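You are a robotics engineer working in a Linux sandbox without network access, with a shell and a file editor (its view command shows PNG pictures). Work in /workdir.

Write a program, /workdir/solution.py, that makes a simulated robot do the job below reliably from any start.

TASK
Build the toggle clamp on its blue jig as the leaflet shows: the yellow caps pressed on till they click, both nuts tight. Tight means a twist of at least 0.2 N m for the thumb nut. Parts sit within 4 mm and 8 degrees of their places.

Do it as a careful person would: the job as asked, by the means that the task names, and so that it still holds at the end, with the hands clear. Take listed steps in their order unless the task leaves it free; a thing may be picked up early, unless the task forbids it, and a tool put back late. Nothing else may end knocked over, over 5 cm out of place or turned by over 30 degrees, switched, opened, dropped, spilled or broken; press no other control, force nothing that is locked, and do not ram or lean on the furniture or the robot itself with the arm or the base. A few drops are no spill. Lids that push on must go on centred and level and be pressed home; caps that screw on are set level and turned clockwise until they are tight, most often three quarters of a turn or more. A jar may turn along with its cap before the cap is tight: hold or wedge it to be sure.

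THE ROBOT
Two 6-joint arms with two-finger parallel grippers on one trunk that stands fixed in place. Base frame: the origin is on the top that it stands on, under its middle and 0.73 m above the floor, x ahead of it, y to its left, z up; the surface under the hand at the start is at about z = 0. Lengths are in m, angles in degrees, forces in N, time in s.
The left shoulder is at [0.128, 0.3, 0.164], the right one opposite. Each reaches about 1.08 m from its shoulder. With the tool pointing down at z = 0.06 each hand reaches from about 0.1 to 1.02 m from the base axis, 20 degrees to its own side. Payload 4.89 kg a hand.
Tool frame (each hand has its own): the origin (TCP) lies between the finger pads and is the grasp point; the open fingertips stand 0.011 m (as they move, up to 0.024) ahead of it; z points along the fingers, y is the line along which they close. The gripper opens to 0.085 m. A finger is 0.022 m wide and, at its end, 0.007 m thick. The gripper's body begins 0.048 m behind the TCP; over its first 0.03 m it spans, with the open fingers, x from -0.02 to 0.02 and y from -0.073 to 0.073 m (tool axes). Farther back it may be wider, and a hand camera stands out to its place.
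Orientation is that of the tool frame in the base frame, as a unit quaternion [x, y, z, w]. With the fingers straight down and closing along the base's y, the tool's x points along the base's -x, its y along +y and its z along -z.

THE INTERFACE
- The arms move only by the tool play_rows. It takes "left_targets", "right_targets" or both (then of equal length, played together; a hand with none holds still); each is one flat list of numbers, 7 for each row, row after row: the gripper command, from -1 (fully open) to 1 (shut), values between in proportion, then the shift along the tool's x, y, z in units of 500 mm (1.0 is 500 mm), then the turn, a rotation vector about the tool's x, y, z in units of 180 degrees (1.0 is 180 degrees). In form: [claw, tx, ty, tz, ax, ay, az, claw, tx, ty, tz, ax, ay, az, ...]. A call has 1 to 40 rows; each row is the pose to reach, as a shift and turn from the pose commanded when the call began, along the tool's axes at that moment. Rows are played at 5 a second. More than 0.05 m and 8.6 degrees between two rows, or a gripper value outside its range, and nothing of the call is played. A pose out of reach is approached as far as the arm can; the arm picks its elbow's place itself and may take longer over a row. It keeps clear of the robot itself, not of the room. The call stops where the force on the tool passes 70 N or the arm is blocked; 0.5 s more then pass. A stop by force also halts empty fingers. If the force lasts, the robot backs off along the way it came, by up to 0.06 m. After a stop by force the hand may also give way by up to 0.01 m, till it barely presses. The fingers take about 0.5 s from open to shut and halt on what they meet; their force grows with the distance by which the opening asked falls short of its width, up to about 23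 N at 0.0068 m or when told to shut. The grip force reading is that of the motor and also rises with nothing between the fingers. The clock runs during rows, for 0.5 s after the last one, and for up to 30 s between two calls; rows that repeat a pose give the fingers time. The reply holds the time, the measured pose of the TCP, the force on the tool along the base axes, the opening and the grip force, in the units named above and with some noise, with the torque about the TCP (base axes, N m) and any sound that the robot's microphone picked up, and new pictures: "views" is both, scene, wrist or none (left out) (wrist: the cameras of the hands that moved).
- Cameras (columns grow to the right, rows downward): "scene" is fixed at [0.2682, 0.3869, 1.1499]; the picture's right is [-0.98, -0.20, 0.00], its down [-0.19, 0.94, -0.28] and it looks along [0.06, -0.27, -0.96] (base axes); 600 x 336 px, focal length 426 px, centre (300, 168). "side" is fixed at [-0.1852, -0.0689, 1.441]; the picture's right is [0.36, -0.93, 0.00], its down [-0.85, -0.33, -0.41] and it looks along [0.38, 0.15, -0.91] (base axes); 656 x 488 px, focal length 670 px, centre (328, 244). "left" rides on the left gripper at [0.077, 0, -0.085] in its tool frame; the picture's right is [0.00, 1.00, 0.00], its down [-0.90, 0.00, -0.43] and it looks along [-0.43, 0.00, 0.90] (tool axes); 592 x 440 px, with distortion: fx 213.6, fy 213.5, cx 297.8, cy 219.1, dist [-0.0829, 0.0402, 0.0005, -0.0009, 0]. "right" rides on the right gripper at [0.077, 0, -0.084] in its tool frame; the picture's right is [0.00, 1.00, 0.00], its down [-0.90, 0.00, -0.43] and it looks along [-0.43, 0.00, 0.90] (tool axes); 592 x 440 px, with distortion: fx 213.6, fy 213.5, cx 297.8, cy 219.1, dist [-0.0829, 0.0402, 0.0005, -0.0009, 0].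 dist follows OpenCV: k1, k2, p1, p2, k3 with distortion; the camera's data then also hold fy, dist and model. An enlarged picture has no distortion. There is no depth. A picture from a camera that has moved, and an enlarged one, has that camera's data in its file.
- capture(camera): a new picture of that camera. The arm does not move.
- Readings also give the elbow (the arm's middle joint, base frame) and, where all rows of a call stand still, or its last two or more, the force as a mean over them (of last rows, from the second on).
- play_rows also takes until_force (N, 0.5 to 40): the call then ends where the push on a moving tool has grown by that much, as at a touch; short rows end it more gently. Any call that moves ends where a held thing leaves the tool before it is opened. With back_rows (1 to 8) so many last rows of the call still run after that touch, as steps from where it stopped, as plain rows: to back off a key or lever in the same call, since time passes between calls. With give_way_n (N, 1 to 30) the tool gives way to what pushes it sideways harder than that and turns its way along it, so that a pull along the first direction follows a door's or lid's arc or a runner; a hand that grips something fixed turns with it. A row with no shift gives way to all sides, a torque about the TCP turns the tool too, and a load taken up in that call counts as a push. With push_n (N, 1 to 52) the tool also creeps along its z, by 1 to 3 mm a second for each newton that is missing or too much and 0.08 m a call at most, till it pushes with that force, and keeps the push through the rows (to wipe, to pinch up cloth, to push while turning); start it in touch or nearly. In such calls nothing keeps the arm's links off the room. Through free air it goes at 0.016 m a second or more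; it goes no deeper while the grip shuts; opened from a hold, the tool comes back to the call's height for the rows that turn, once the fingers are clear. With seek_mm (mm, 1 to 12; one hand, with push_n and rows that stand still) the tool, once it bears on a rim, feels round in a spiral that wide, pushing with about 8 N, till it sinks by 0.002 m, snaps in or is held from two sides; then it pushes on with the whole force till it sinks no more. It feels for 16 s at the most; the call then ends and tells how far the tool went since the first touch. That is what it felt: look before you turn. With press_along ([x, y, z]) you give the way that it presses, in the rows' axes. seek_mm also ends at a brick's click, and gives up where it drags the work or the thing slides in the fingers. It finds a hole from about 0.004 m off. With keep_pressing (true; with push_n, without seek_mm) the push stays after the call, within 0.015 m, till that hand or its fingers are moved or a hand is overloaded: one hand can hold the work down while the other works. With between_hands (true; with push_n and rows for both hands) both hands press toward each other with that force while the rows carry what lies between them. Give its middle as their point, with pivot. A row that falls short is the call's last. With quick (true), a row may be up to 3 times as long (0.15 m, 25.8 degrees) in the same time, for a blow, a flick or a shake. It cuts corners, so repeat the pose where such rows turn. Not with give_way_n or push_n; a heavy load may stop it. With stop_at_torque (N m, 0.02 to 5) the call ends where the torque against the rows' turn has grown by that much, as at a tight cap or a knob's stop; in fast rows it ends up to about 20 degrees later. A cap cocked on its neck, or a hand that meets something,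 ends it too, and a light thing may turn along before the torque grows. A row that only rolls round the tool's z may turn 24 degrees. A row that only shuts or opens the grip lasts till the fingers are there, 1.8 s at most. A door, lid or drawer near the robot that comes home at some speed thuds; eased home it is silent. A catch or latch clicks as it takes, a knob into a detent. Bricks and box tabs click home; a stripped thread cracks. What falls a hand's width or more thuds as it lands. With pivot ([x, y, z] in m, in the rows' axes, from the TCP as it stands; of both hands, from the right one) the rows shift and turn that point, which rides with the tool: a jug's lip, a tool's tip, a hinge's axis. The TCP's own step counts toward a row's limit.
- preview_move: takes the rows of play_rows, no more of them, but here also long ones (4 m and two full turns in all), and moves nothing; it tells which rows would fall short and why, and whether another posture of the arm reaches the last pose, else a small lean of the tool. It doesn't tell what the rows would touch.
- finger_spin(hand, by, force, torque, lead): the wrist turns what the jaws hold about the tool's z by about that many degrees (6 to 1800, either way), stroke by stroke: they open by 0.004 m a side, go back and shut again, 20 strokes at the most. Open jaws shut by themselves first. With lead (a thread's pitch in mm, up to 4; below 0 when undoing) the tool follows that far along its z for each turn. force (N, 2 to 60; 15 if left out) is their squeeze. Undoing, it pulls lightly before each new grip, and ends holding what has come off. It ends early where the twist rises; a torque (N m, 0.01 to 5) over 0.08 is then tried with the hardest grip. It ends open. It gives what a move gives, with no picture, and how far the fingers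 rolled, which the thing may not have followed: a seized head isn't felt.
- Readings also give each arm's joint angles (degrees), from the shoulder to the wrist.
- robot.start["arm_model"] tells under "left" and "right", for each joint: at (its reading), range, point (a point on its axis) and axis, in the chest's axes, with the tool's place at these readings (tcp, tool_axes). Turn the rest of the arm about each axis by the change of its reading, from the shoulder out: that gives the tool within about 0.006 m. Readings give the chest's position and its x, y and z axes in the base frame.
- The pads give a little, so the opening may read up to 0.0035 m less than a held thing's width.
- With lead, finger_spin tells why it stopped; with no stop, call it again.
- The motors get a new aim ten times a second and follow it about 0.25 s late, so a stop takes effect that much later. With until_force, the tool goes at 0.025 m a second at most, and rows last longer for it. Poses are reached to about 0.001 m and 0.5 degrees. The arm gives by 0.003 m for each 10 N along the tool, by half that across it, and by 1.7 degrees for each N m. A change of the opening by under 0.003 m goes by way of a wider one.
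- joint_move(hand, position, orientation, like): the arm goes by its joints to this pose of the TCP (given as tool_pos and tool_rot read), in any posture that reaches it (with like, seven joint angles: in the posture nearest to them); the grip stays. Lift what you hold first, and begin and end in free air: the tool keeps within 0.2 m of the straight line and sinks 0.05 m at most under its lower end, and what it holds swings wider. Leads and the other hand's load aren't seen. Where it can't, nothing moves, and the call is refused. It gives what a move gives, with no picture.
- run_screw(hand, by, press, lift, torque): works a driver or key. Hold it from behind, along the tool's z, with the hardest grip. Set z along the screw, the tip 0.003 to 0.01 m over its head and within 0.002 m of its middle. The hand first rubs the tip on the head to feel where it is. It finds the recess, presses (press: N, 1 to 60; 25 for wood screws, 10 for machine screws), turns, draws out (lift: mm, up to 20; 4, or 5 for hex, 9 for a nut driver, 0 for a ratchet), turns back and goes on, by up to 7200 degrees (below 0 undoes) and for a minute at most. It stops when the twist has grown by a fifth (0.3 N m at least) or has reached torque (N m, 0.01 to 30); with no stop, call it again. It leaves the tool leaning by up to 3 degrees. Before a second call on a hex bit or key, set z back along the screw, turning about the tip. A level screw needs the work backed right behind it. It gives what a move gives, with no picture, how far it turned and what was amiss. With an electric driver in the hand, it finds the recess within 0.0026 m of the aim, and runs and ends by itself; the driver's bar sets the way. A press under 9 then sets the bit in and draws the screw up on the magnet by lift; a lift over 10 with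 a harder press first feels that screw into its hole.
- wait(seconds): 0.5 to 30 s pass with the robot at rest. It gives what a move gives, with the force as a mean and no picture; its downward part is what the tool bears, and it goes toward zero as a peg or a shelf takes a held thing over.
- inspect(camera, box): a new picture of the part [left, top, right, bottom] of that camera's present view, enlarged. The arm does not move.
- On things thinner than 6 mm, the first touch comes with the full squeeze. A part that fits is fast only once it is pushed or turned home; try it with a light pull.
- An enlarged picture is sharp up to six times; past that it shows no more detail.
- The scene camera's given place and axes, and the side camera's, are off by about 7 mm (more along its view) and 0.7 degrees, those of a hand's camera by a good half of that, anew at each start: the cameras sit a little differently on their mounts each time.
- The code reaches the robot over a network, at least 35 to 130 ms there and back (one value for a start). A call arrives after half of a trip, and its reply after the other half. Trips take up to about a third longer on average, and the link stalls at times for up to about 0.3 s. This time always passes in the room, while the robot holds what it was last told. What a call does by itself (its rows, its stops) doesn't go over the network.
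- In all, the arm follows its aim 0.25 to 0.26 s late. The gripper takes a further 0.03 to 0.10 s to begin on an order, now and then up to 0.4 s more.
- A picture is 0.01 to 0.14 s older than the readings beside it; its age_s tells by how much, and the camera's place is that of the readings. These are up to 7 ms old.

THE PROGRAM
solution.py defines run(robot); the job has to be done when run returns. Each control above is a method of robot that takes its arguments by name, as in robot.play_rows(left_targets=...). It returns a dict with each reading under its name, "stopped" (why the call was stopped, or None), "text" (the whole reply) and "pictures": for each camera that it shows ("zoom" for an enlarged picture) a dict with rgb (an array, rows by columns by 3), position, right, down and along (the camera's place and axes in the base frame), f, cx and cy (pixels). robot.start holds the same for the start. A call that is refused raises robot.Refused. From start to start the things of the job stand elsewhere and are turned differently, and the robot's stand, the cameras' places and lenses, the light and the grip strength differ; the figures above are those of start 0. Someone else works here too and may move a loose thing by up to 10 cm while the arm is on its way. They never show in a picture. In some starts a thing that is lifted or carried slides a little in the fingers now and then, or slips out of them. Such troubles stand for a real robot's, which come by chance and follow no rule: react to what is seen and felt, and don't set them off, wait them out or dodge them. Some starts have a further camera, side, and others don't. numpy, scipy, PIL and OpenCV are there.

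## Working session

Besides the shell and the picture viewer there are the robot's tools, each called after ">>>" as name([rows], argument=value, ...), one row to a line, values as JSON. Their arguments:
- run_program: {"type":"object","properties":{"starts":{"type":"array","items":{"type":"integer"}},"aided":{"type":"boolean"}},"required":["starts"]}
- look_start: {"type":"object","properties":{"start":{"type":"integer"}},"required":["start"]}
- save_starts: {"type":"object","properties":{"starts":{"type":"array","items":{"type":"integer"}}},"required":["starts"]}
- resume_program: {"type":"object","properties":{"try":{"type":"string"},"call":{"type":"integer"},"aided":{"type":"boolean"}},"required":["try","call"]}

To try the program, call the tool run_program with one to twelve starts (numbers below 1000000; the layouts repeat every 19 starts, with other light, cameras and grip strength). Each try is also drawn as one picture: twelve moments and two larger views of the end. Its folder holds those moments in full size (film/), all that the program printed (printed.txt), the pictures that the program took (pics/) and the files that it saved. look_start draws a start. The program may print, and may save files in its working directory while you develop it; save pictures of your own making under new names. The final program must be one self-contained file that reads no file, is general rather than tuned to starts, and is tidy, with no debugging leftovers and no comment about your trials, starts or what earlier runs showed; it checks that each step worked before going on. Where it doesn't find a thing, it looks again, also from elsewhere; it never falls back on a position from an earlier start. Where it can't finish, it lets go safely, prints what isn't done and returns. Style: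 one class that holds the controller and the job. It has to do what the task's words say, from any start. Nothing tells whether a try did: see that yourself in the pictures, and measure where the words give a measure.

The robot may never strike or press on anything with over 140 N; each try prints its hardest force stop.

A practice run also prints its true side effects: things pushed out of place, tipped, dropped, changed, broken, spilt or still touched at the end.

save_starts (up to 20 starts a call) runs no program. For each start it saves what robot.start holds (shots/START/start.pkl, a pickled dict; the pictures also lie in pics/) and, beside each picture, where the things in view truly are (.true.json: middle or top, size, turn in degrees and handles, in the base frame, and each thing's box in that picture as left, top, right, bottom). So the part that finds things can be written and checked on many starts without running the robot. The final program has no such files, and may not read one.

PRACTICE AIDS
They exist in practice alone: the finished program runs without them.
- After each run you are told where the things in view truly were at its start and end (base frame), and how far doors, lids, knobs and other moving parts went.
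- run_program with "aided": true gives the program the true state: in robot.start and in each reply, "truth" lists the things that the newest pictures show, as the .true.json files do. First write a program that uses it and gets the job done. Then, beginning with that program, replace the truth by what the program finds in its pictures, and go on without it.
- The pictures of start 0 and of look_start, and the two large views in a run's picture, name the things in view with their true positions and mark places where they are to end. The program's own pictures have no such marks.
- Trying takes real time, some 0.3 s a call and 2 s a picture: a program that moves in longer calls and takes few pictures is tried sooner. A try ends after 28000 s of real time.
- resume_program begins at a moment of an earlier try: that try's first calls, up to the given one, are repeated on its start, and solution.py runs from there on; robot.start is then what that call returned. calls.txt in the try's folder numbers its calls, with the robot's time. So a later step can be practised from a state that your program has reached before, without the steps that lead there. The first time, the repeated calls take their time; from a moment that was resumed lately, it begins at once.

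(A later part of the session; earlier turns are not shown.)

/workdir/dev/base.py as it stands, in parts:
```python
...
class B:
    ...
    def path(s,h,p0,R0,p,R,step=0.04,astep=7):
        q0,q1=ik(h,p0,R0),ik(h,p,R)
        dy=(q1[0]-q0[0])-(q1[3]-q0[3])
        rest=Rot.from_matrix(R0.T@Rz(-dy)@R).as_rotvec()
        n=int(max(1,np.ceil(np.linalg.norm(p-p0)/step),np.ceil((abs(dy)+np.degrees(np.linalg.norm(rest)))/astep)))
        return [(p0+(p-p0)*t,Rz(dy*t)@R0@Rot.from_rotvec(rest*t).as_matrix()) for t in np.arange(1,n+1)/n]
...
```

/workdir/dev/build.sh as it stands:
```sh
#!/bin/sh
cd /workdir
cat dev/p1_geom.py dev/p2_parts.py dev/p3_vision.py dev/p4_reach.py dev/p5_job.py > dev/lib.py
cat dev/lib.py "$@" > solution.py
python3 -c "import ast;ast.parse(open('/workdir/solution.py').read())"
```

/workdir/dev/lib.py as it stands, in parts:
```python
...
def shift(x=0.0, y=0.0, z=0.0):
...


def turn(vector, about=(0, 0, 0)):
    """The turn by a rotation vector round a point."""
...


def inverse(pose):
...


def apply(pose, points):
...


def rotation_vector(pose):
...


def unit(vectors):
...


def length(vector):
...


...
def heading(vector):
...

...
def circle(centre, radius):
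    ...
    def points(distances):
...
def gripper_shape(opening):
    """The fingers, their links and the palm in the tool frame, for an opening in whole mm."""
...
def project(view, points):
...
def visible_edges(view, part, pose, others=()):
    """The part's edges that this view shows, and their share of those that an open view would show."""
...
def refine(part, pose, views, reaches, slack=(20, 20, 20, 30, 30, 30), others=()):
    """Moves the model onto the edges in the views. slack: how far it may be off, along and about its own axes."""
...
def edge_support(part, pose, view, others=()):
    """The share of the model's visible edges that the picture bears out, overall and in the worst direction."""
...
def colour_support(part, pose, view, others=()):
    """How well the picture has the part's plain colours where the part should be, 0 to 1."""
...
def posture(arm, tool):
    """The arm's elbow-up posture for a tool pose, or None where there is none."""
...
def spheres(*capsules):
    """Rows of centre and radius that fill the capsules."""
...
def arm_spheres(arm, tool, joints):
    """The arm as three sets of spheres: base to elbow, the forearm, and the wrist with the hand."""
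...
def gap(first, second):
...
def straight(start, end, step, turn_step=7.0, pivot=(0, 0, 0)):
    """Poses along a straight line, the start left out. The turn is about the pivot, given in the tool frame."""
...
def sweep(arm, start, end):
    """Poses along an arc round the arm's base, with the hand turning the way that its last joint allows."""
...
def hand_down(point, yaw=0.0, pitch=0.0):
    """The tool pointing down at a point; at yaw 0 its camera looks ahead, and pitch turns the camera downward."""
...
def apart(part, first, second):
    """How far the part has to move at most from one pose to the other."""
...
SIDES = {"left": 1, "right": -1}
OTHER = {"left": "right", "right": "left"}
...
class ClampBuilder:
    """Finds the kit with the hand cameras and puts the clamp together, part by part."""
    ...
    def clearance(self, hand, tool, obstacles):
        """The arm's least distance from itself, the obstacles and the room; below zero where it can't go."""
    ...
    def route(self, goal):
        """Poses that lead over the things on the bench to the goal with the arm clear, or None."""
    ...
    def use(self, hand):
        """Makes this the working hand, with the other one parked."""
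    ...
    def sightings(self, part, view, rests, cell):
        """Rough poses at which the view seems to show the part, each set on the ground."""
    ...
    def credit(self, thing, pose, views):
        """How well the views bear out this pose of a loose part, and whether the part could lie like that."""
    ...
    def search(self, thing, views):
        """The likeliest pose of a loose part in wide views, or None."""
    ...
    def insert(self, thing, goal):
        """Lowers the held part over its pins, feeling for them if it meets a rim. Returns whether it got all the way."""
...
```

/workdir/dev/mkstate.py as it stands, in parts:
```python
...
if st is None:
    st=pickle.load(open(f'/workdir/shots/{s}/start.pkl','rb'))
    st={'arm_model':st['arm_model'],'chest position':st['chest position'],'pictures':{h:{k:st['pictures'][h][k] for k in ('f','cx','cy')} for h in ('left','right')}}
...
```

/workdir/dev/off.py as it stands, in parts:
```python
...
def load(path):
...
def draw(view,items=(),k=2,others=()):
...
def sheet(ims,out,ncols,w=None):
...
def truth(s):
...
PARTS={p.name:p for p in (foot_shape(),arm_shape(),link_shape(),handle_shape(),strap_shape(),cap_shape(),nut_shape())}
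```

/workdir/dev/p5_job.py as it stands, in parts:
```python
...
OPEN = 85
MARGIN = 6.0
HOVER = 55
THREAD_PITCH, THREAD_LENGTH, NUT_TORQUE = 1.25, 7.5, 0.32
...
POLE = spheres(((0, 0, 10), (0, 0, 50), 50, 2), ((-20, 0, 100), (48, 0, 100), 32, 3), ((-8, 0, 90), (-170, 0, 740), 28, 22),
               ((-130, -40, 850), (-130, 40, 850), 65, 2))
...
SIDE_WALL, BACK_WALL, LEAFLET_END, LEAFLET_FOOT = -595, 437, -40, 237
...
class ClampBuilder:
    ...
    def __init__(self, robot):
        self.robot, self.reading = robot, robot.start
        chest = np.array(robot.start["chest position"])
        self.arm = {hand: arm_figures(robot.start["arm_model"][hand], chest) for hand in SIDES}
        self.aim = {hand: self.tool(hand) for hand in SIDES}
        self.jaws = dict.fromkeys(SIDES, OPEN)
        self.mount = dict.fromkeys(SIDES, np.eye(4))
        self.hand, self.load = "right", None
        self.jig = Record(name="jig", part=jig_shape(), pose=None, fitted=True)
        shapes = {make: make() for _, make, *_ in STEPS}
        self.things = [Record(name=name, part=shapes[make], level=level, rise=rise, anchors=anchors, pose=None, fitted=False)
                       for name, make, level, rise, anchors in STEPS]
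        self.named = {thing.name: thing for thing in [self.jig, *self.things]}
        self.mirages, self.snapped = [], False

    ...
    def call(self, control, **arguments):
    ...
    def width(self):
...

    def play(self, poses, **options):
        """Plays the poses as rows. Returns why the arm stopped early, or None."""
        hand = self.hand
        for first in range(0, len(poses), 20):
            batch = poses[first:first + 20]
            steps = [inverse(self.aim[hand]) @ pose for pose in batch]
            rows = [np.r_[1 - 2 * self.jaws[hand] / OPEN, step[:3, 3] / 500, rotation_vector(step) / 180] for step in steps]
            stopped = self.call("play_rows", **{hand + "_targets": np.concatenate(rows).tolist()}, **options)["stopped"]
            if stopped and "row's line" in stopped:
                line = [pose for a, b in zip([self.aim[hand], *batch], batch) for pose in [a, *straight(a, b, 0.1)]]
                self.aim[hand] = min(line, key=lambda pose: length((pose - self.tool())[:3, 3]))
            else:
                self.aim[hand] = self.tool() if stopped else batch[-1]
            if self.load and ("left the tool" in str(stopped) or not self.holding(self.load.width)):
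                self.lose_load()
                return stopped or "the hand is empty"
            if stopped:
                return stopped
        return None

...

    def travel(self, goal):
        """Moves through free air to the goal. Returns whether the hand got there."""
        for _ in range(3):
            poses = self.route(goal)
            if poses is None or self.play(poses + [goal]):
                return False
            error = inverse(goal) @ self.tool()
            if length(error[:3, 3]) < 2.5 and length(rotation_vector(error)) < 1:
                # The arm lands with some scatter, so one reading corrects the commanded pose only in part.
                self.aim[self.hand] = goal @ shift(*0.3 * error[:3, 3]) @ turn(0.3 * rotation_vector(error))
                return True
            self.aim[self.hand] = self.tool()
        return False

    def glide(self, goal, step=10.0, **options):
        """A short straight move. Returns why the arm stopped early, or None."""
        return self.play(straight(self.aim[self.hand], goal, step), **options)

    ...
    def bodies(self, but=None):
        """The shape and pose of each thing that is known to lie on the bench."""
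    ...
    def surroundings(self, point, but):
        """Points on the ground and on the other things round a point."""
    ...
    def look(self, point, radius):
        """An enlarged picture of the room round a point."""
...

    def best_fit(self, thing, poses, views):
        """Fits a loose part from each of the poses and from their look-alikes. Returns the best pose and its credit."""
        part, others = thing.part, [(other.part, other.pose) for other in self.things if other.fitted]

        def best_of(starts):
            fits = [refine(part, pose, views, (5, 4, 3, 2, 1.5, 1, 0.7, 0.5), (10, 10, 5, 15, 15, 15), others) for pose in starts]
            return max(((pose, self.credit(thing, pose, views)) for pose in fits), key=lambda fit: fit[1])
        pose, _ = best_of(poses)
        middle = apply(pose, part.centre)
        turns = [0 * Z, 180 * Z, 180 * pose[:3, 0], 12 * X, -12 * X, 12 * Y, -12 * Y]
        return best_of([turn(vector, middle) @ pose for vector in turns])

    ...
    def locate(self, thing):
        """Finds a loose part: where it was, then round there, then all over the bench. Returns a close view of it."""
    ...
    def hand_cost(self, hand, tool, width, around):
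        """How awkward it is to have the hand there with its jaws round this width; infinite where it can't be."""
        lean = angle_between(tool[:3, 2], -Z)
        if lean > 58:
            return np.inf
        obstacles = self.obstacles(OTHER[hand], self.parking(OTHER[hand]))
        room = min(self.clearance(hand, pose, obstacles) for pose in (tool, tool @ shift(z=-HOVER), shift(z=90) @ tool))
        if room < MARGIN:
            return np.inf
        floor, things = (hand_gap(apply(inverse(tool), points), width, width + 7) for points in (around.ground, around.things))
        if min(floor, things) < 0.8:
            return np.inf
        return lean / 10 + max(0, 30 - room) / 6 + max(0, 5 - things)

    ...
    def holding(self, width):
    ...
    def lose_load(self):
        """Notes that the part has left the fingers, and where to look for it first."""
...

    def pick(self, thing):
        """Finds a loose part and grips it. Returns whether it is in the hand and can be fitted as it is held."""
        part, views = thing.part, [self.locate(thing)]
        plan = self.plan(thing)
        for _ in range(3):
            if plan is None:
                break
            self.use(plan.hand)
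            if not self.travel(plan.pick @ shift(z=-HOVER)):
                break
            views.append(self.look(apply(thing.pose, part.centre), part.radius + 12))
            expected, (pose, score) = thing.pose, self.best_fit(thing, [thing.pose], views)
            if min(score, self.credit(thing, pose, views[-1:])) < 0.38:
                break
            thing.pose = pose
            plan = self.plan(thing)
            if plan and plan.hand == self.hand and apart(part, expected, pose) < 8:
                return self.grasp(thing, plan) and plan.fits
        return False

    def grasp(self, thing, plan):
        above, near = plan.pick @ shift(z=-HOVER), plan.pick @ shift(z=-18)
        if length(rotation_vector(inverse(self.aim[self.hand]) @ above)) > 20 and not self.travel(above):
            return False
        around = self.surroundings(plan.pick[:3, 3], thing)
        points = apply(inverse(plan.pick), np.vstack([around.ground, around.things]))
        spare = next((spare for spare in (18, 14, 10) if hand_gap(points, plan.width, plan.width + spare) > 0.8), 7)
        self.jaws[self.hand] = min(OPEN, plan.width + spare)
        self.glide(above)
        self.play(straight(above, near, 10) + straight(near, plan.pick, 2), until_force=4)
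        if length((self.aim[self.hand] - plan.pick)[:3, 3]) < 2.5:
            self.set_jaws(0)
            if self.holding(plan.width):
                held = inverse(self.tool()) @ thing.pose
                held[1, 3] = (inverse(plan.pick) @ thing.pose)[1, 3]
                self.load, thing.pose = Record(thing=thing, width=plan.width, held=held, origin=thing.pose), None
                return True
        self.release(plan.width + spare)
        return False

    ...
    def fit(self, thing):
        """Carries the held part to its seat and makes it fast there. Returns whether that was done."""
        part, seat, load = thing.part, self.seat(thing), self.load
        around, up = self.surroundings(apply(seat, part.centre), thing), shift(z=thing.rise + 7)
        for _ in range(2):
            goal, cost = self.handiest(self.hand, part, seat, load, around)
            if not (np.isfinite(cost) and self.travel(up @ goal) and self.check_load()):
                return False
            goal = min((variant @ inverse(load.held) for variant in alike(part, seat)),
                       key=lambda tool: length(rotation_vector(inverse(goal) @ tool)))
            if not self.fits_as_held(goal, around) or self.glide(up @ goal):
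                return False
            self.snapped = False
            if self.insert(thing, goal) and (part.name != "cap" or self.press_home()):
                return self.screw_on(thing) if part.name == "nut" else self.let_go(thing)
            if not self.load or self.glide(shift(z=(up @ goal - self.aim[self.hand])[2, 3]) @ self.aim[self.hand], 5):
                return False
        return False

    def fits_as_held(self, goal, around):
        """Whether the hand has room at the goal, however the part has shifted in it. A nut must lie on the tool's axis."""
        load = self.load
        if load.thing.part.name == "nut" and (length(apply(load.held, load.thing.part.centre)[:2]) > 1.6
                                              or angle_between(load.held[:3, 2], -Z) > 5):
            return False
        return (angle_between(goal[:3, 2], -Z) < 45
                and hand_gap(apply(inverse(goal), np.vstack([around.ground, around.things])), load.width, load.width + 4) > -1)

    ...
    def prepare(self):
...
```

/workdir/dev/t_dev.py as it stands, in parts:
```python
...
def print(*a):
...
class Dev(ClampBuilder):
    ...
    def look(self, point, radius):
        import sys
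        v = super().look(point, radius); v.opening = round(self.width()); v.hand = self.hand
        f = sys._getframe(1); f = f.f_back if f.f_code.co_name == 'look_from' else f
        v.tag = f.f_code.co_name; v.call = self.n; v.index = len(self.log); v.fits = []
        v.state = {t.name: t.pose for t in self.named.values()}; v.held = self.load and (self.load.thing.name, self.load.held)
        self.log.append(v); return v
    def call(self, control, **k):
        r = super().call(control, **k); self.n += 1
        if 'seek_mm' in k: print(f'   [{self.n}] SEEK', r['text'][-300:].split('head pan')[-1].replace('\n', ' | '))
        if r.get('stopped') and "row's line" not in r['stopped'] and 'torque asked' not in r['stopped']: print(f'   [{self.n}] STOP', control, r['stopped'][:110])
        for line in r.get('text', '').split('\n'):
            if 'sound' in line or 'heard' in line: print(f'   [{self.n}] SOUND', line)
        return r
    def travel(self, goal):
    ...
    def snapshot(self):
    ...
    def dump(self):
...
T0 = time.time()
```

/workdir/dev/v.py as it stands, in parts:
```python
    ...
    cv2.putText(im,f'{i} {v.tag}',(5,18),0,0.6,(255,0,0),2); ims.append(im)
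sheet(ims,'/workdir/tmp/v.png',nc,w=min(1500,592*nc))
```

```bash
cd /workdir; cat > dev/t_prev.py <<'E'
def run(robot):
    b = Dev(robot); rng = np.random.default_rng(int(robot.start['left_tool_pos'][0] * 1e4)); out = []
    for hand, opening in (('right', 85), ('left', 30)):
        b.use(hand); side = SIDES[hand]; b.jaws[hand] = opening
        b.travel(hand_down((330, 60 * side, 200), 0))
        obstacles = b.obstacles(OTHER[hand], b.aim[OTHER[hand]])
        for kind, centre in (('other', b.arm[OTHER[hand]].base), ('own', b.arm[hand].base), ('pole', np.zeros(3))):
            n = 0
            for tries in range(20000):
                r, a = rng.uniform(60, 200), rng.uniform(-80, 80)
                p = (centre[0] + r * np.cos(np.radians(a)), centre[1] + r * np.sin(np.radians(a)), rng.uniform(20, 80))
                tool = shift(*p) @ turn(np.r_[rng.normal(0, 20, 2), 0]) @ hand_down((0, 0, 0), rng.uniform(-180, 180))
                c = b.clearance(hand, tool, obstacles)
                if not -15 < c < 30: continue
                far = next((f for f in (shift(*(d * np.cos(np.radians(a)), d * np.sin(np.radians(a)), d * 0.2)) @ tool for d in (50, 70, 90, 120)) if b.clearance(hand, f, obstacles) > 50), None)
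                poses = far is not None and b.route(far)
                if not poses: continue
                poses = poses[::-1][::2][::-1]
                k = len(poses); poses += straight(far, tool, length((far - tool)[:3, 3]) / (39.5 - k))[:40 - k]
                rows, last = [], np.zeros(3)
                for pose in poses:
                    s = inverse(b.aim[hand]) @ pose; v = rotation_vector(s)
                    last = min((v, v - 360 * unit(v)), key=lambda w: length(w - last))
                    rows.append(np.r_[1 - 2 * opening / 85, s[:3, 3] / 500, last / 180])
                try: rep = robot.preview_move(**{hand + '_targets': np.concatenate(rows).tolist()})
                except robot.Refused as e: print('refused', e); continue
                out.append(dict(hand=hand, kind=kind, k=k, opening=opening, poses=poses, other=b.aim[OTHER[hand]], rep={k: v for k, v in rep.items() if k != 'pictures'}))
                n += 1
                if n == (50 if kind == 'pole' else 130): break
        b.jaws[hand] = 85
    pickle.dump((out, b.arm), open('prev.pkl', 'wb'))
E
dev/build.sh dev/t_dev.py dev/t_prev.py
```

```text
(no output)
```

>>> run_program(starts=[0])

```text
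start 0: the program ran to its end; ended at 105 s after 626 calls; force stops 0; side effects: none; picture: runs/016_start0/film.png
truly, at the start (base frame, m): clamp foot middle [0.297, 0.333, 0.032], turned -127.0 degrees; clamp arm middle [0.548, 0.133, 0.023], turned 4.0 degrees; short link middle [0.186, 0.391, 0.015], turned -58.0 degrees; clamp handle middle [0.425, -0.276, 0.017], turned 178.0 degrees; cover strap middle [0.553, 0.015, 0.014], turned -134.0 degrees; pivot cap middle [0.22, 0.167, 0.016], turned -20.0 degrees; pivot cap middle [0.169, 0.097, 0.006], turned 34.0 degrees; thumb nut middle [0.235, -0.194, 0.017], turned -79.0 degrees; thumb nut middle [0.42, -0.169, 0.017], turned 70.0 degrees; toggle clamp leaflet middle [0.649, 0.43, 0.133], turned -91.0 degrees; clamp jig middle [0.35, 0.07, 0.025], turned -90.0 degrees; toggle clamp kit board middle [0.373, 0.07, 0.006], turned -90.0 degrees
truly, at the end (base frame, m): clamp foot middle [0.297, 0.333, 0.032], turned -127.0 degrees; clamp arm middle [0.548, 0.133, 0.023], turned 4.0 degrees; short link middle [0.186, 0.391, 0.015], turned -58.0 degrees; clamp handle middle [0.425, -0.276, 0.017], turned 178.0 degrees; cover strap middle [0.553, 0.015, 0.014], turned -134.0 degrees; pivot cap middle [0.22, 0.167, 0.016], turned -20.0 degrees; pivot cap middle [0.169, 0.097, 0.006], turned 34.0 degrees; thumb nut middle [0.235, -0.194, 0.017], turned -79.0 degrees; thumb nut middle [0.42, -0.169, 0.017], turned 70.0 degrees; clamp jig middle [0.35, 0.07, 0.025], turned -90.0 degrees; toggle clamp kit board middle [0.373, 0.07, 0.006], turned -90.0 degrees
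```

```bash
cd /workdir/dev; sort ../runs/016_start0/log.txt | cut -c1-150 | uniq -c | head -5; cat > o_self.py <<'E'
from off import *
import collections
out,arm=pickle.load(open('/workdir/runs/016_start0/prev.pkl','rb'))
def seg(P,a,b):
    t=np.clip((P-a)@(b-a)/((b-a)@(b-a)),0,1); return np.linalg.norm(P-a-t[:,None]*(b-a),axis=1)
def parts(h,tool,op):
    j=posture(arm[h],tool); A=arm[h]; k=j.knuckle; i=j.inward
    line=lambda a,b,n=12: np.linspace(a,b,n)
    return dict(fing=(apply(tool,gripper_shape(op).points[::3]),0), body=(line(j.wrist,tool[:3,3]-85*tool[:3,2]),40), cam=(apply(tool,[(80,0,-92)]),20),
       w2=(line(k+134*i,j.wrist),40), w1=(line(k-10*i,k+127*i),40), fore=(line(j.elbow+7*i,k+7*i,30),38))
def fixed(h,tool):
    j=posture(arm[h],tool); b=arm[h].base; i=j.inward
    return dict(base=(b-163*Z,b-140*Z,75),sh=(b-100*Z,b+20*Z,60),hous=(b+38*i,b+158*i,60),up=(b+138*i,j.elbow+138*i,50))
rows=[]; why=collections.Counter()
for o in out:
    m=re.search(r'\(row (\d+): ([^;]*); short by ([\d.]+) m and ([\d.]+)',o['rep']['text'])
    why[o['kind'],m and m[2][:36],m and int(m[1])-1>=o['k']]+=1
    if m and (int(m[1])-1<o['k'] or 'meet' not in m[2]): continue
    tool=o['poses'][int(m[1])-1 if m else -1]; h=o['hand']
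    F=fixed(h,tool) if o['kind']=='own' else fixed(OTHER[h],o['other']) if o['kind']=='other' else dict(pole=(np.zeros(3),60*Z,47),mast=(np.array([-8,0,90.]),np.array([-170,0,740.]),25))
    D={(pn,fn):seg(P,a,b).min()-r-pr for pn,(P,pr) in parts(h,tool,o['opening']).items() for fn,(a,b,r) in F.items() if not(o['kind']=='own' and pn=='fore')}
    k=min(D,key=D.get); rows.append((o['kind'],o['opening'],k,D[k],m and 1000*float(m[3]),tool,o))
for k,v in why.items(): print(k,v)
g=collections.defaultdict(list)
for r in rows: g[r[0],r[1],r[2]].append(r)
for k,v in sorted(g.items()):
    print(k,'fail',np.sort([round(r[3]+r[4]) for r in v if r[4]]),'ok',np.sort([round(r[3]) for r in v if not r[4]])[:5])
E
python3 o_self.py
```

```text
('other', 'the arm would meet the other arm', True) 127
('other', None, None) 95
('other', "the arm would meet the robot's body", True) 38
('own', "the arm would meet the robot's body", True) 176
('own', None, None) 84
('pole', None, None) 98
('pole', 'the arm would meet the other arm', True) 1
('pole', "the arm would meet the robot's body", True) 1
('other', 30, ('body', 'hous')) fail [31 32 35 39 42] ok [24 38 41 44 51]
('other', 30, ('body', 'sh')) fail [18 31] ok []
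('other', 30, ('cam', 'hous')) fail [ 4  9 10 10 17 18 19 20 20 24 25 26 28 29] ok [14 15 16 18 27]
('other', 30, ('cam', 'sh')) fail [ 9 15 17 19 22] ok [14 14 16 20 25]
('other', 30, ('fing', 'base')) fail [10 21 23 24 24 24 24 25 25 25 26 27 27 28 32 33] ok [20 23 27 28 33]
('other', 30, ('fing', 'hous')) fail [11 12 13 18 19 20 22 22 22 23 24 26 27 27 28 28 30 31 32 39] ok [12 23 24 25 31]
('other', 30, ('fing', 'sh')) fail [15 31 39] ok [27 27 30 58]
('other', 30, ('w2', 'hous')) fail [12 13 20] ok [13 46 48]
('other', 30, ('w2', 'up')) fail [25 25 26 31 34] ok [10 31 33 40 40]
('other', 85, ('body', 'hous')) fail [27 28 35 37 39] ok [22 42 59 61]
('other', 85, ('body', 'sh')) fail [22 41] ok [34]
('other', 85, ('cam', 'hous')) fail [ 3  4 17 18 20 21 22 24 26 27 29 29 33] ok [15 16 17 19 26]
('other', 85, ('cam', 'sh')) fail [16 18 19 21 25 26 27] ok [ 4 19 24 34]
('other', 85, ('fing', 'base')) fail [19 26 30 31 31 31 32 33 34 37 37] ok [30 32 34 35 38]
('other', 85, ('fing', 'hous')) fail [ 9 10 10 11 12 14 14 14 14 15 16 16 16 18 22 24 24 25 25 25 25 26 26 27 27 28 29 29 30 30 40] ok [10 18 21 22 23]
('other', 85, ('fing', 'sh')) fail [19 19 19 21 23 26 28 28 29 29 31 32 35] ok [19 23 40 47]
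('other', 85, ('w2', 'hous')) fail [17 18 22 22 24 29] ok [18 38]
('other', 85, ('w2', 'up')) fail [17 26 30 30] ok [16]
('own', 30, ('cam', 'hous')) fail [ 7 12 13 14 15 16 16 16 17 17 19 19 19 20 21 22 22 22 22 24 28] ok [14 14 16 17 19]
('own', 30, ('fing', 'base')) fail [21 24 24 29 29 29 30 31 33 33 34 36 41] ok [22 23 29 29 31]
('own', 30, ('fing', 'hous')) fail [ 7 17 17 21 21 22 23 23 24 24 24 24 24 25 25 26 26 26 26 26 26 27 27 27 27 28 28 28 30 31 31 31 33 34 34 34 36 37 40 41] ok [14 20 22 22 22]
('own', 30, ('fing', 'sh')) fail [20] ok []
('own', 30, ('w1', 'sh')) fail [37] ok [35 47]
('own', 85, ('cam', 'hous')) fail [10 11 13 14 15 15 16 18 18 18 19 19 19 21 22 22 22 26 27 27 28 28 29 38] ok [ 5 12 20 20 20]
('own', 85, ('fing', 'base')) fail [25 32 32 32 33 34 35 36 38 39 40 40 42] ok [32 43 76]
('own', 85, ('fing', 'hous')) fail [ 4  8  9 11 11 13 13 14 14 15 15 17 17 19 19 19 19 20 20 20 20 21 21 21 21 21 22 22 22 23 23 23 24 24 25 25 25 25 25 25 25 25 26 26 26 26 26 27 27 27 28 29 30 38] ok [14 17 18 22 22]
('own', 85, ('fing', 'sh')) fail [15 17 18 30 30 35 37] ok [22]
('own', 85, ('w1', 'sh')) fail [40 45] ok []
('pole', 30, ('body', 'mast')) fail [] ok [14]
('pole', 30, ('body', 'pole')) fail [] ok [34 46 80 83 87]
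('pole', 30, ('cam', 'mast')) fail [] ok [18]
('pole', 30, ('cam', 'pole')) fail [] ok [23 41 56]
('pole', 30, ('fing', 'mast')) fail [] ok [19]
('pole', 30, ('fing', 'pole')) fail [4] ok [-1  6  9 10 12]
('pole', 85, ('body', 'mast')) fail [] ok [34 56]
('pole', 85, ('body', 'pole')) fail [] ok [42 49 52 77]
('pole', 85, ('cam', 'mast')) fail [] ok [ 5 64]
('pole', 85, ('cam', 'pole')) fail [75] ok [ 9 29 36 43 53]
('pole', 85, ('fing', 'pole')) fail [] ok [-9 -7  0  2  5]
('pole', 85, ('w2', 'mast')) fail [] ok [27]
```

```bash
cd /workdir/dev
cat > /tmp/a.py <<'E'
import sys; sys.path.insert(0,'/workdir/dev')
from off import *
ims=[]
for s,name in ((8,'handle'),(16,'foot'),(16,'link')):
    d=load(f'/workdir/runs/014_start{s}/views.pkl'); b=ClampBuilder(Record(start=pickle.load(open(f'/workdir/shots/{s}/start.pkl','rb')))); b.jig.pose=d['jig']
    n,c,yaw,tilt=[t for t in truth(s) if t[0]==name][0]; part=PARTS[name]; th=b.named[name]
    true=shift(*c)@turn(yaw*Z)@shift(*-part.centre)
    for v in [v for v in d['views'] if v.tag=='survey'][:6]:
        if visible_edges(v,part,true)[1]<0.3: continue
        p=refine(part,true,[v],(4,3,2,1.5,1,1),(10,10,3,10,10,10))
        ss=b.sightings(part,v,part.rests[:1],2.5)
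        print(s,name,v.index,'tilt',tilt,f'edge {edge_support(part,p,v):.2f} col {colour_support(part,p,v):.2f} col0 {colour_support(part,true,v):.2f} credit {b.credit(th,p,[v]):.2f}',[round(apart(part,q,p)) for q in ss])
        px=project(v,c)[0].astype(int); im=draw(v,[(part,p)],2); im=np.pad(im,((300,300),(300,300),(0,0)))
        ims.append(im[2*px[1]+170:2*px[1]+430,2*px[0]+150:2*px[0]+450])
sheet(ims,'/workdir/tmp/v.png',4)
E
python3 /tmp/a.py
```

```text
8 handle 1 tilt 11 edge 0.67 col 1.00 col0 1.00 credit 0.67 [16]
8 handle 2 tilt 11 edge 0.63 col 1.00 col0 1.00 credit 0.63 [15, 44]
8 handle 8 tilt 11 edge 0.74 col 0.80 col0 0.80 credit 0.59 []
16 foot 9 tilt 0 edge 0.73 col 1.00 col0 1.00 credit 0.73 [436, 459, 431]
16 foot 10 tilt 0 edge 0.63 col 1.00 col0 1.00 credit 0.61 [11, 445, 446]
16 link 9 tilt 15 edge 0.43 col 1.00 col0 1.00 credit 0.42 [15, 63, 359]
16 link 10 tilt 15 edge 0.63 col 1.00 col0 1.00 credit 0.62 [65]
```

View /workdir/tmp/v.png

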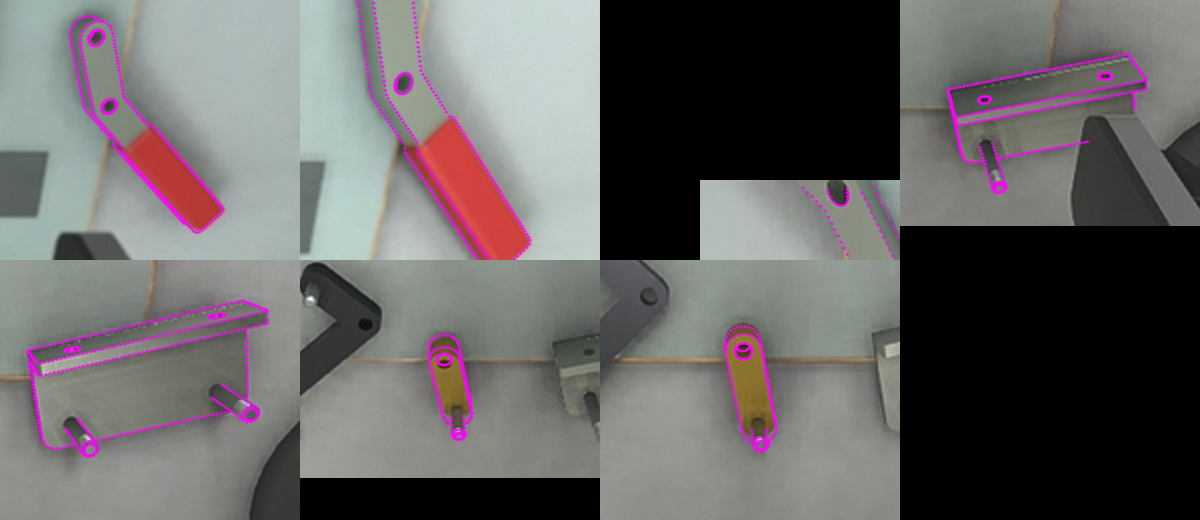

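```bash
cd /workdir; ls runs/014_start11/pics | head -6; cat runs/014_start11/pics/$(ls runs/014_start11/pics | grep json | sed -n 3p) | head -c 900; echo; ls tmp/survey*; head -40 runs/014_start13/calls.txt | awk '{printf "%s ", $4}' | head -c 700
```

```text
000_left.json
000_left.png
000_right.json
000_right.png
000_scene.json
000_scene.png
{"position": [0.3159, -0.9516, 0.577], "right": [0.9977, -0.0677, 0.0], "down": [-0.0319, -0.4702, -0.882], "along": [0.0597, 0.88, -0.4713], "f": 461.6, "cx": 300.0, "cy": 168.0, "age_s": 0.125}
tmp/survey0.pkl
tmp/survey1.pkl
tmp/survey12.pkl
tmp/survey2.pkl
tmp/survey3.pkl
tmp/survey4.pkl
tmp/survey5.pkl
tmp/survey6.pkl
tmp/survey8.pkl
tmp/survey9.pkl
play_rows play_rows inspect play_rows inspect play_rows inspect play_rows inspect play_rows inspect play_rows inspect play_rows inspect play_rows inspect play_rows play_rows play_rows inspect play_rows inspect play_rows inspect play_rows play_rows inspect play_rows play_rows inspect play_rows inspect play_rows inspect play_rows play_rows inspect play_rows inspect 
```

```bash
cd /workdir; python3 - <<'E'
p='/workdir/dev/p5_job.py'; s=open(p).read()
i=s.index("    def play(self, poses, **options):"); j=s.index("    def glide(self, goal")
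new='''    def rows(self, poses):
        """The poses as the working hand's rows."""
        rows, spin = [], np.zeros(3)
        for pose in poses:
            step = inverse(self.aim[self.hand]) @ pose
            vector = rotation_vector(step)
            spin = min((vector, vector - 360 * unit(vector)), key=lambda other: length(other - spin))
            rows += [1 - 2 * self.jaws[self.hand] / OPEN, *step[:3, 3] / 500, *spin / 180]
        return {self.hand + "_targets": list(map(float, rows))}

    def reachable(self, poses):
        """Whether the robot itself finds that it can follow the poses."""
        return "short" not in self.call("preview_move", **self.rows(poses[::-1 - len(poses) // 40][::-1]))["text"]

    def play(self, poses, **options):
        """Plays the poses as rows. Returns why the arm stopped early, or None."""
        hand = self.hand
        for first in range(0, len(poses), 20):
            batch = poses[first:first + 20]
            reply = self.call("play_rows", **self.rows(batch), **options)
            stopped = reply["stopped"] or ("out of reach" if "short by" in reply["text"] else None)
            if "row's line" in str(stopped):
                line = [pose for a, b in zip([self.aim[hand], *batch], batch) for pose in [a, *straight(a, b, 0.1)]]
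                self.aim[hand] = min(line, key=lambda pose: length((pose - self.tool())[:3, 3]))
            else:
                self.aim[hand] = self.tool() if stopped else batch[-1]
            if self.load and ("left the tool" in str(stopped) or not self.holding(self.load.width)):
                self.lose_load()
                return "the hand is empty"
            if stopped:
                return stopped
        return None

    def set_jaws(self, opening):
        self.jaws[self.hand] = opening
        self.play([self.aim[self.hand]])

    def parking(self, hand):
        return hand_down(self.arm[hand].base + (320, -135 * SIDES[hand], 440))

    def arm_at(self, hand, tool):
        """An arm as spheres. Where its posture is unknown, its base stands for it."""
        joints = posture(self.arm[hand], tool)
        return np.c_[[self.arm[hand].base], [200]] if joints is None else np.vstack(arm_spheres(self.arm[hand], tool, joints))

    def clearance(self, hand, tool, other_arm):
        """The room that the arm has to spare from itself, the other arm and the furniture; below zero where it can't go."""
        joints = posture(self.arm[hand], tool)
        if joints is None or abs(joints.roll) > 168 or abs(joints.bearing) > 160:
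            return -100.0
        inner, middle, outer = arm_spheres(self.arm[hand], tool, joints)
        moving = np.vstack([inner[6:], middle, outer])
        gaps = [min(gap(outer, inner), gap(outer[7:], middle[:11]), gap(moving, other_arm)) - ROBOT_MARGIN,
                gap(moving, POLE), (moving[:-1, 2] - moving[:-1, 3]).min()]
        if self.load:
            carried = apply(tool @ self.load.held, self.load.thing.part.points[::60])
            gaps.append(gap(np.c_[carried, np.zeros(len(carried))], np.vstack([inner, other_arm, POLE])))
        if self.jig.pose is not None:
            (x, y, _), z, radius = apply(inverse(self.jig.pose), moving[:, :3]).T, moving[:, 2], moving[:, 3]
            leaflet = np.maximum.reduce([0.866 * (LEAFLET_FOOT - y) + 0.5 * z, x - LEAFLET_END, z - 270])
            gaps += [(np.minimum(x - SIDE_WALL, BACK_WALL - y) - radius).min() - 3, (leaflet - radius)[:-1].min()]
        return min(gaps)

    def safe_height(self, tool):
        """The height at which a hand turned like this, and what it holds, pass over everything on the bench."""
        lowest = (gripper_shape(round(self.width())).points @ tool[2, :3]).min()
        if self.load:
            lowest = min(lowest, (apply(self.load.held, self.load.thing.part.points) @ tool[2, :3]).min())
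        tops = [apply(pose, part.points)[:, 2].max() for part, pose in self.bodies()]
        return max([58.0, *tops]) + 12 - lowest

    def routes(self, goal):
        """Lists of poses that lead over the things on the bench to the goal with the arm clear."""
        hand, arm, start = self.hand, self.arm[self.hand], self.aim[self.hand]
        room = functools.partial(self.clearance, hand, other_arm=self.arm_at(OTHER[hand], self.aim[OTHER[hand]]))
        if room(goal) < MARGIN / 2:
            return
        height, least = max(self.safe_height(start), self.safe_height(goal)), min(MARGIN / 2, room(start)) - 2

        def way_out(pose):
            rise = max(0, height - pose[2, 3])
            up = max([shift(z=rise) @ pose, pose @ shift(z=rise / min(pose[2, 2], -0.5))], key=lambda up: min(room(up), 12))
            out = max([up] + [shift(*way) @ up for way in circle((0, 0), 70)[::5]], key=lambda out: min(room(out), 25))
            return [pose] + (straight(pose, up, 30) if rise else []) + (straight(up, out, 35) if out is not up else [])
        leaving, arriving = way_out(start), way_out(goal)[::-1]
        hubs = [hand_down(arm.base + (x, -y * SIDES[hand], z), yaw)
                for x, y, z in ((330, 230, 0), (380, 120, 160), (300, 380, 60)) for yaw in (0, 90, -90)]
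        for stops in [[]] + [[hub] for hub in hubs]:
            stops = [leaving[-1], *stops, arriving[0]]
            poses = leaving[1:] + [pose for a, b in zip(stops, stops[1:]) for pose in sweep(arm, a, b)] + arriving[1:]
            if all(room(pose) > least for pose in poses):
                yield poses

    def travel(self, goal, onward=()):
        """Moves through free air to the goal, if the onward poses are in reach from there. Returns whether it got there."""
        load = self.load
        for _ in range(2):
            poses = next((poses for poses in itertools.islice(self.routes(goal), 3) if self.reachable([*poses, *onward])), None)
            if poses is None or self.play(poses + [goal]) or self.load is not load:
                return False
            error = inverse(goal) @ self.tool()
            if length(error[:3, 3]) < 2.5 and length(rotation_vector(error)) < 1:
                # The arm lands with some scatter, so one reading corrects the commanded pose only in part.
                self.aim[self.hand] = goal @ shift(*0.3 * error[:3, 3]) @ turn(0.3 * rotation_vector(error))
                return True
            self.aim[self.hand] = self.tool()
        return False

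'''
new=new.replace("        load = self.load\n        for _ in range(2):","        for _ in range(2):").replace(" or self.load is not load:",":")
s=s[:i]+new+s[j:]
s=s.replace("MARGIN = 6.0\n","MARGIN, ROBOT_MARGIN = 6.0, 17.0\n")
s=s.replace('''        obstacles = self.obstacles(OTHER[hand], self.parking(OTHER[hand]))
        room = min(self.clearance(hand, pose, obstacles) for pose in (tool, tool @ shift(z=-HOVER), shift(z=90) @ tool))
''','''        other_arm = self.arm_at(OTHER[hand], self.parking(OTHER[hand]))
        room = min(self.clearance(hand, tool @ shift(z=-back), other_arm) for back in (0, HOVER, 90))
''')
s=s.replace('''        if lean > 58:
            return np.inf
''','''        if lean > 58 or any(by == hand and length((pose - tool)[:3, 3]) < 12 and length(rotation_vector(inverse(pose) @ tool)) < 20
                            for by, pose in self.barred):
            return np.inf
''')
s=s.replace("return lean / 10 + max(0, 30 - room) / 6 + max(0, 5 - things)","return lean / 10 + max(0, 30 - room) ** 2 / 50 + max(0, 5 - things)")
s=s.replace("self.mirages, self.snapped = [], False","self.mirages, self.barred, self.snapped = [], [], False")
i=s.index("    def pick(self, thing):"); j=s.index("        around = self.surroundings(plan.pick[:3, 3], thing)")
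s=s[:i]+'''    def pick(self, thing):
        """Finds a loose part and grips it. Returns whether it is in the hand and can be fitted as it is held."""
        part, views, steady = thing.part, [self.locate(thing)], False
        for _ in range(12):
            plan = self.plan(thing)
            if plan is None:
                break
            self.use(plan.hand)
            above = plan.pick @ shift(z=-HOVER)
            step = inverse(self.aim[self.hand]) @ above
            if steady and length(step[:3, 3]) < 15 and length(rotation_vector(step)) < 20 and self.reachable([above, plan.pick]):
                return self.grasp(thing, plan) and plan.fits
            if not self.travel(above, [plan.pick]):
                self.barred.append((plan.hand, plan.pick))
                continue
            views = [*views[-2:], self.look(apply(thing.pose, part.centre), part.radius + 12)]
            pose, score = self.best_fit(thing, [thing.pose], views)
            if min(score, self.credit(thing, pose, views[-1:])) < 0.38:
                break
            thing.pose, steady = pose, True
        return False

    def grasp(self, thing, plan):
        above, near = plan.pick @ shift(z=-HOVER), plan.pick @ shift(z=-18)
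'''+s[j:]
open(p,'w').write(s)
p='/workdir/dev/t_dev.py'; s=open(p).read()
i=s.index("    def travel(self"); j=s.index("    def best_fit")
s=s[:i]+'''    def travel(self, goal, onward=()):
        n = self.n; had = self.load; ok = super().travel(goal, onward)
        if not ok and self.n > n and self.load is had: print(f'   [{self.n}] travel failed', self.hand, goal[:3, 3], round(heading(-goal[:3, 0])), self.tool()[:3, 3], self.why)
        return ok
'''+s[j:]
s=s.replace("self.n += 1\n","self.n += 1; m = re.search(r'\\(row.*?degrees', r.get('text', '')); self.why = control[:4] + (m[0] if m else '')\n        if m and control == 'play_rows': print(f'   [{self.n}] SHORT', m[0])\n")
s=s.replace("        self.log.append(v); return v","        for old in self.log[-40:-12]: old.cache.clear()\n        self.log.append(v); return v")
open(p,'w').write(s)
E
cat > dev/t_survey.py <<'E'
def run(robot):
    b = Dev(robot); b.take_stock = lambda views: None
    try: b.prepare()
    except RuntimeError as e: print('FAILED', e)
    finally:
        import resource
        b.snapshot(); print('end', b.n, b.reading['clock'], round(time.time() - T0), 'cpu', time.process_time(), 'rss', resource.getrusage(0).ru_maxrss // 1000); b.dump()
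E
dev/build.sh dev/t_dev.py dev/t_survey.py
```

```text
(no output)
```

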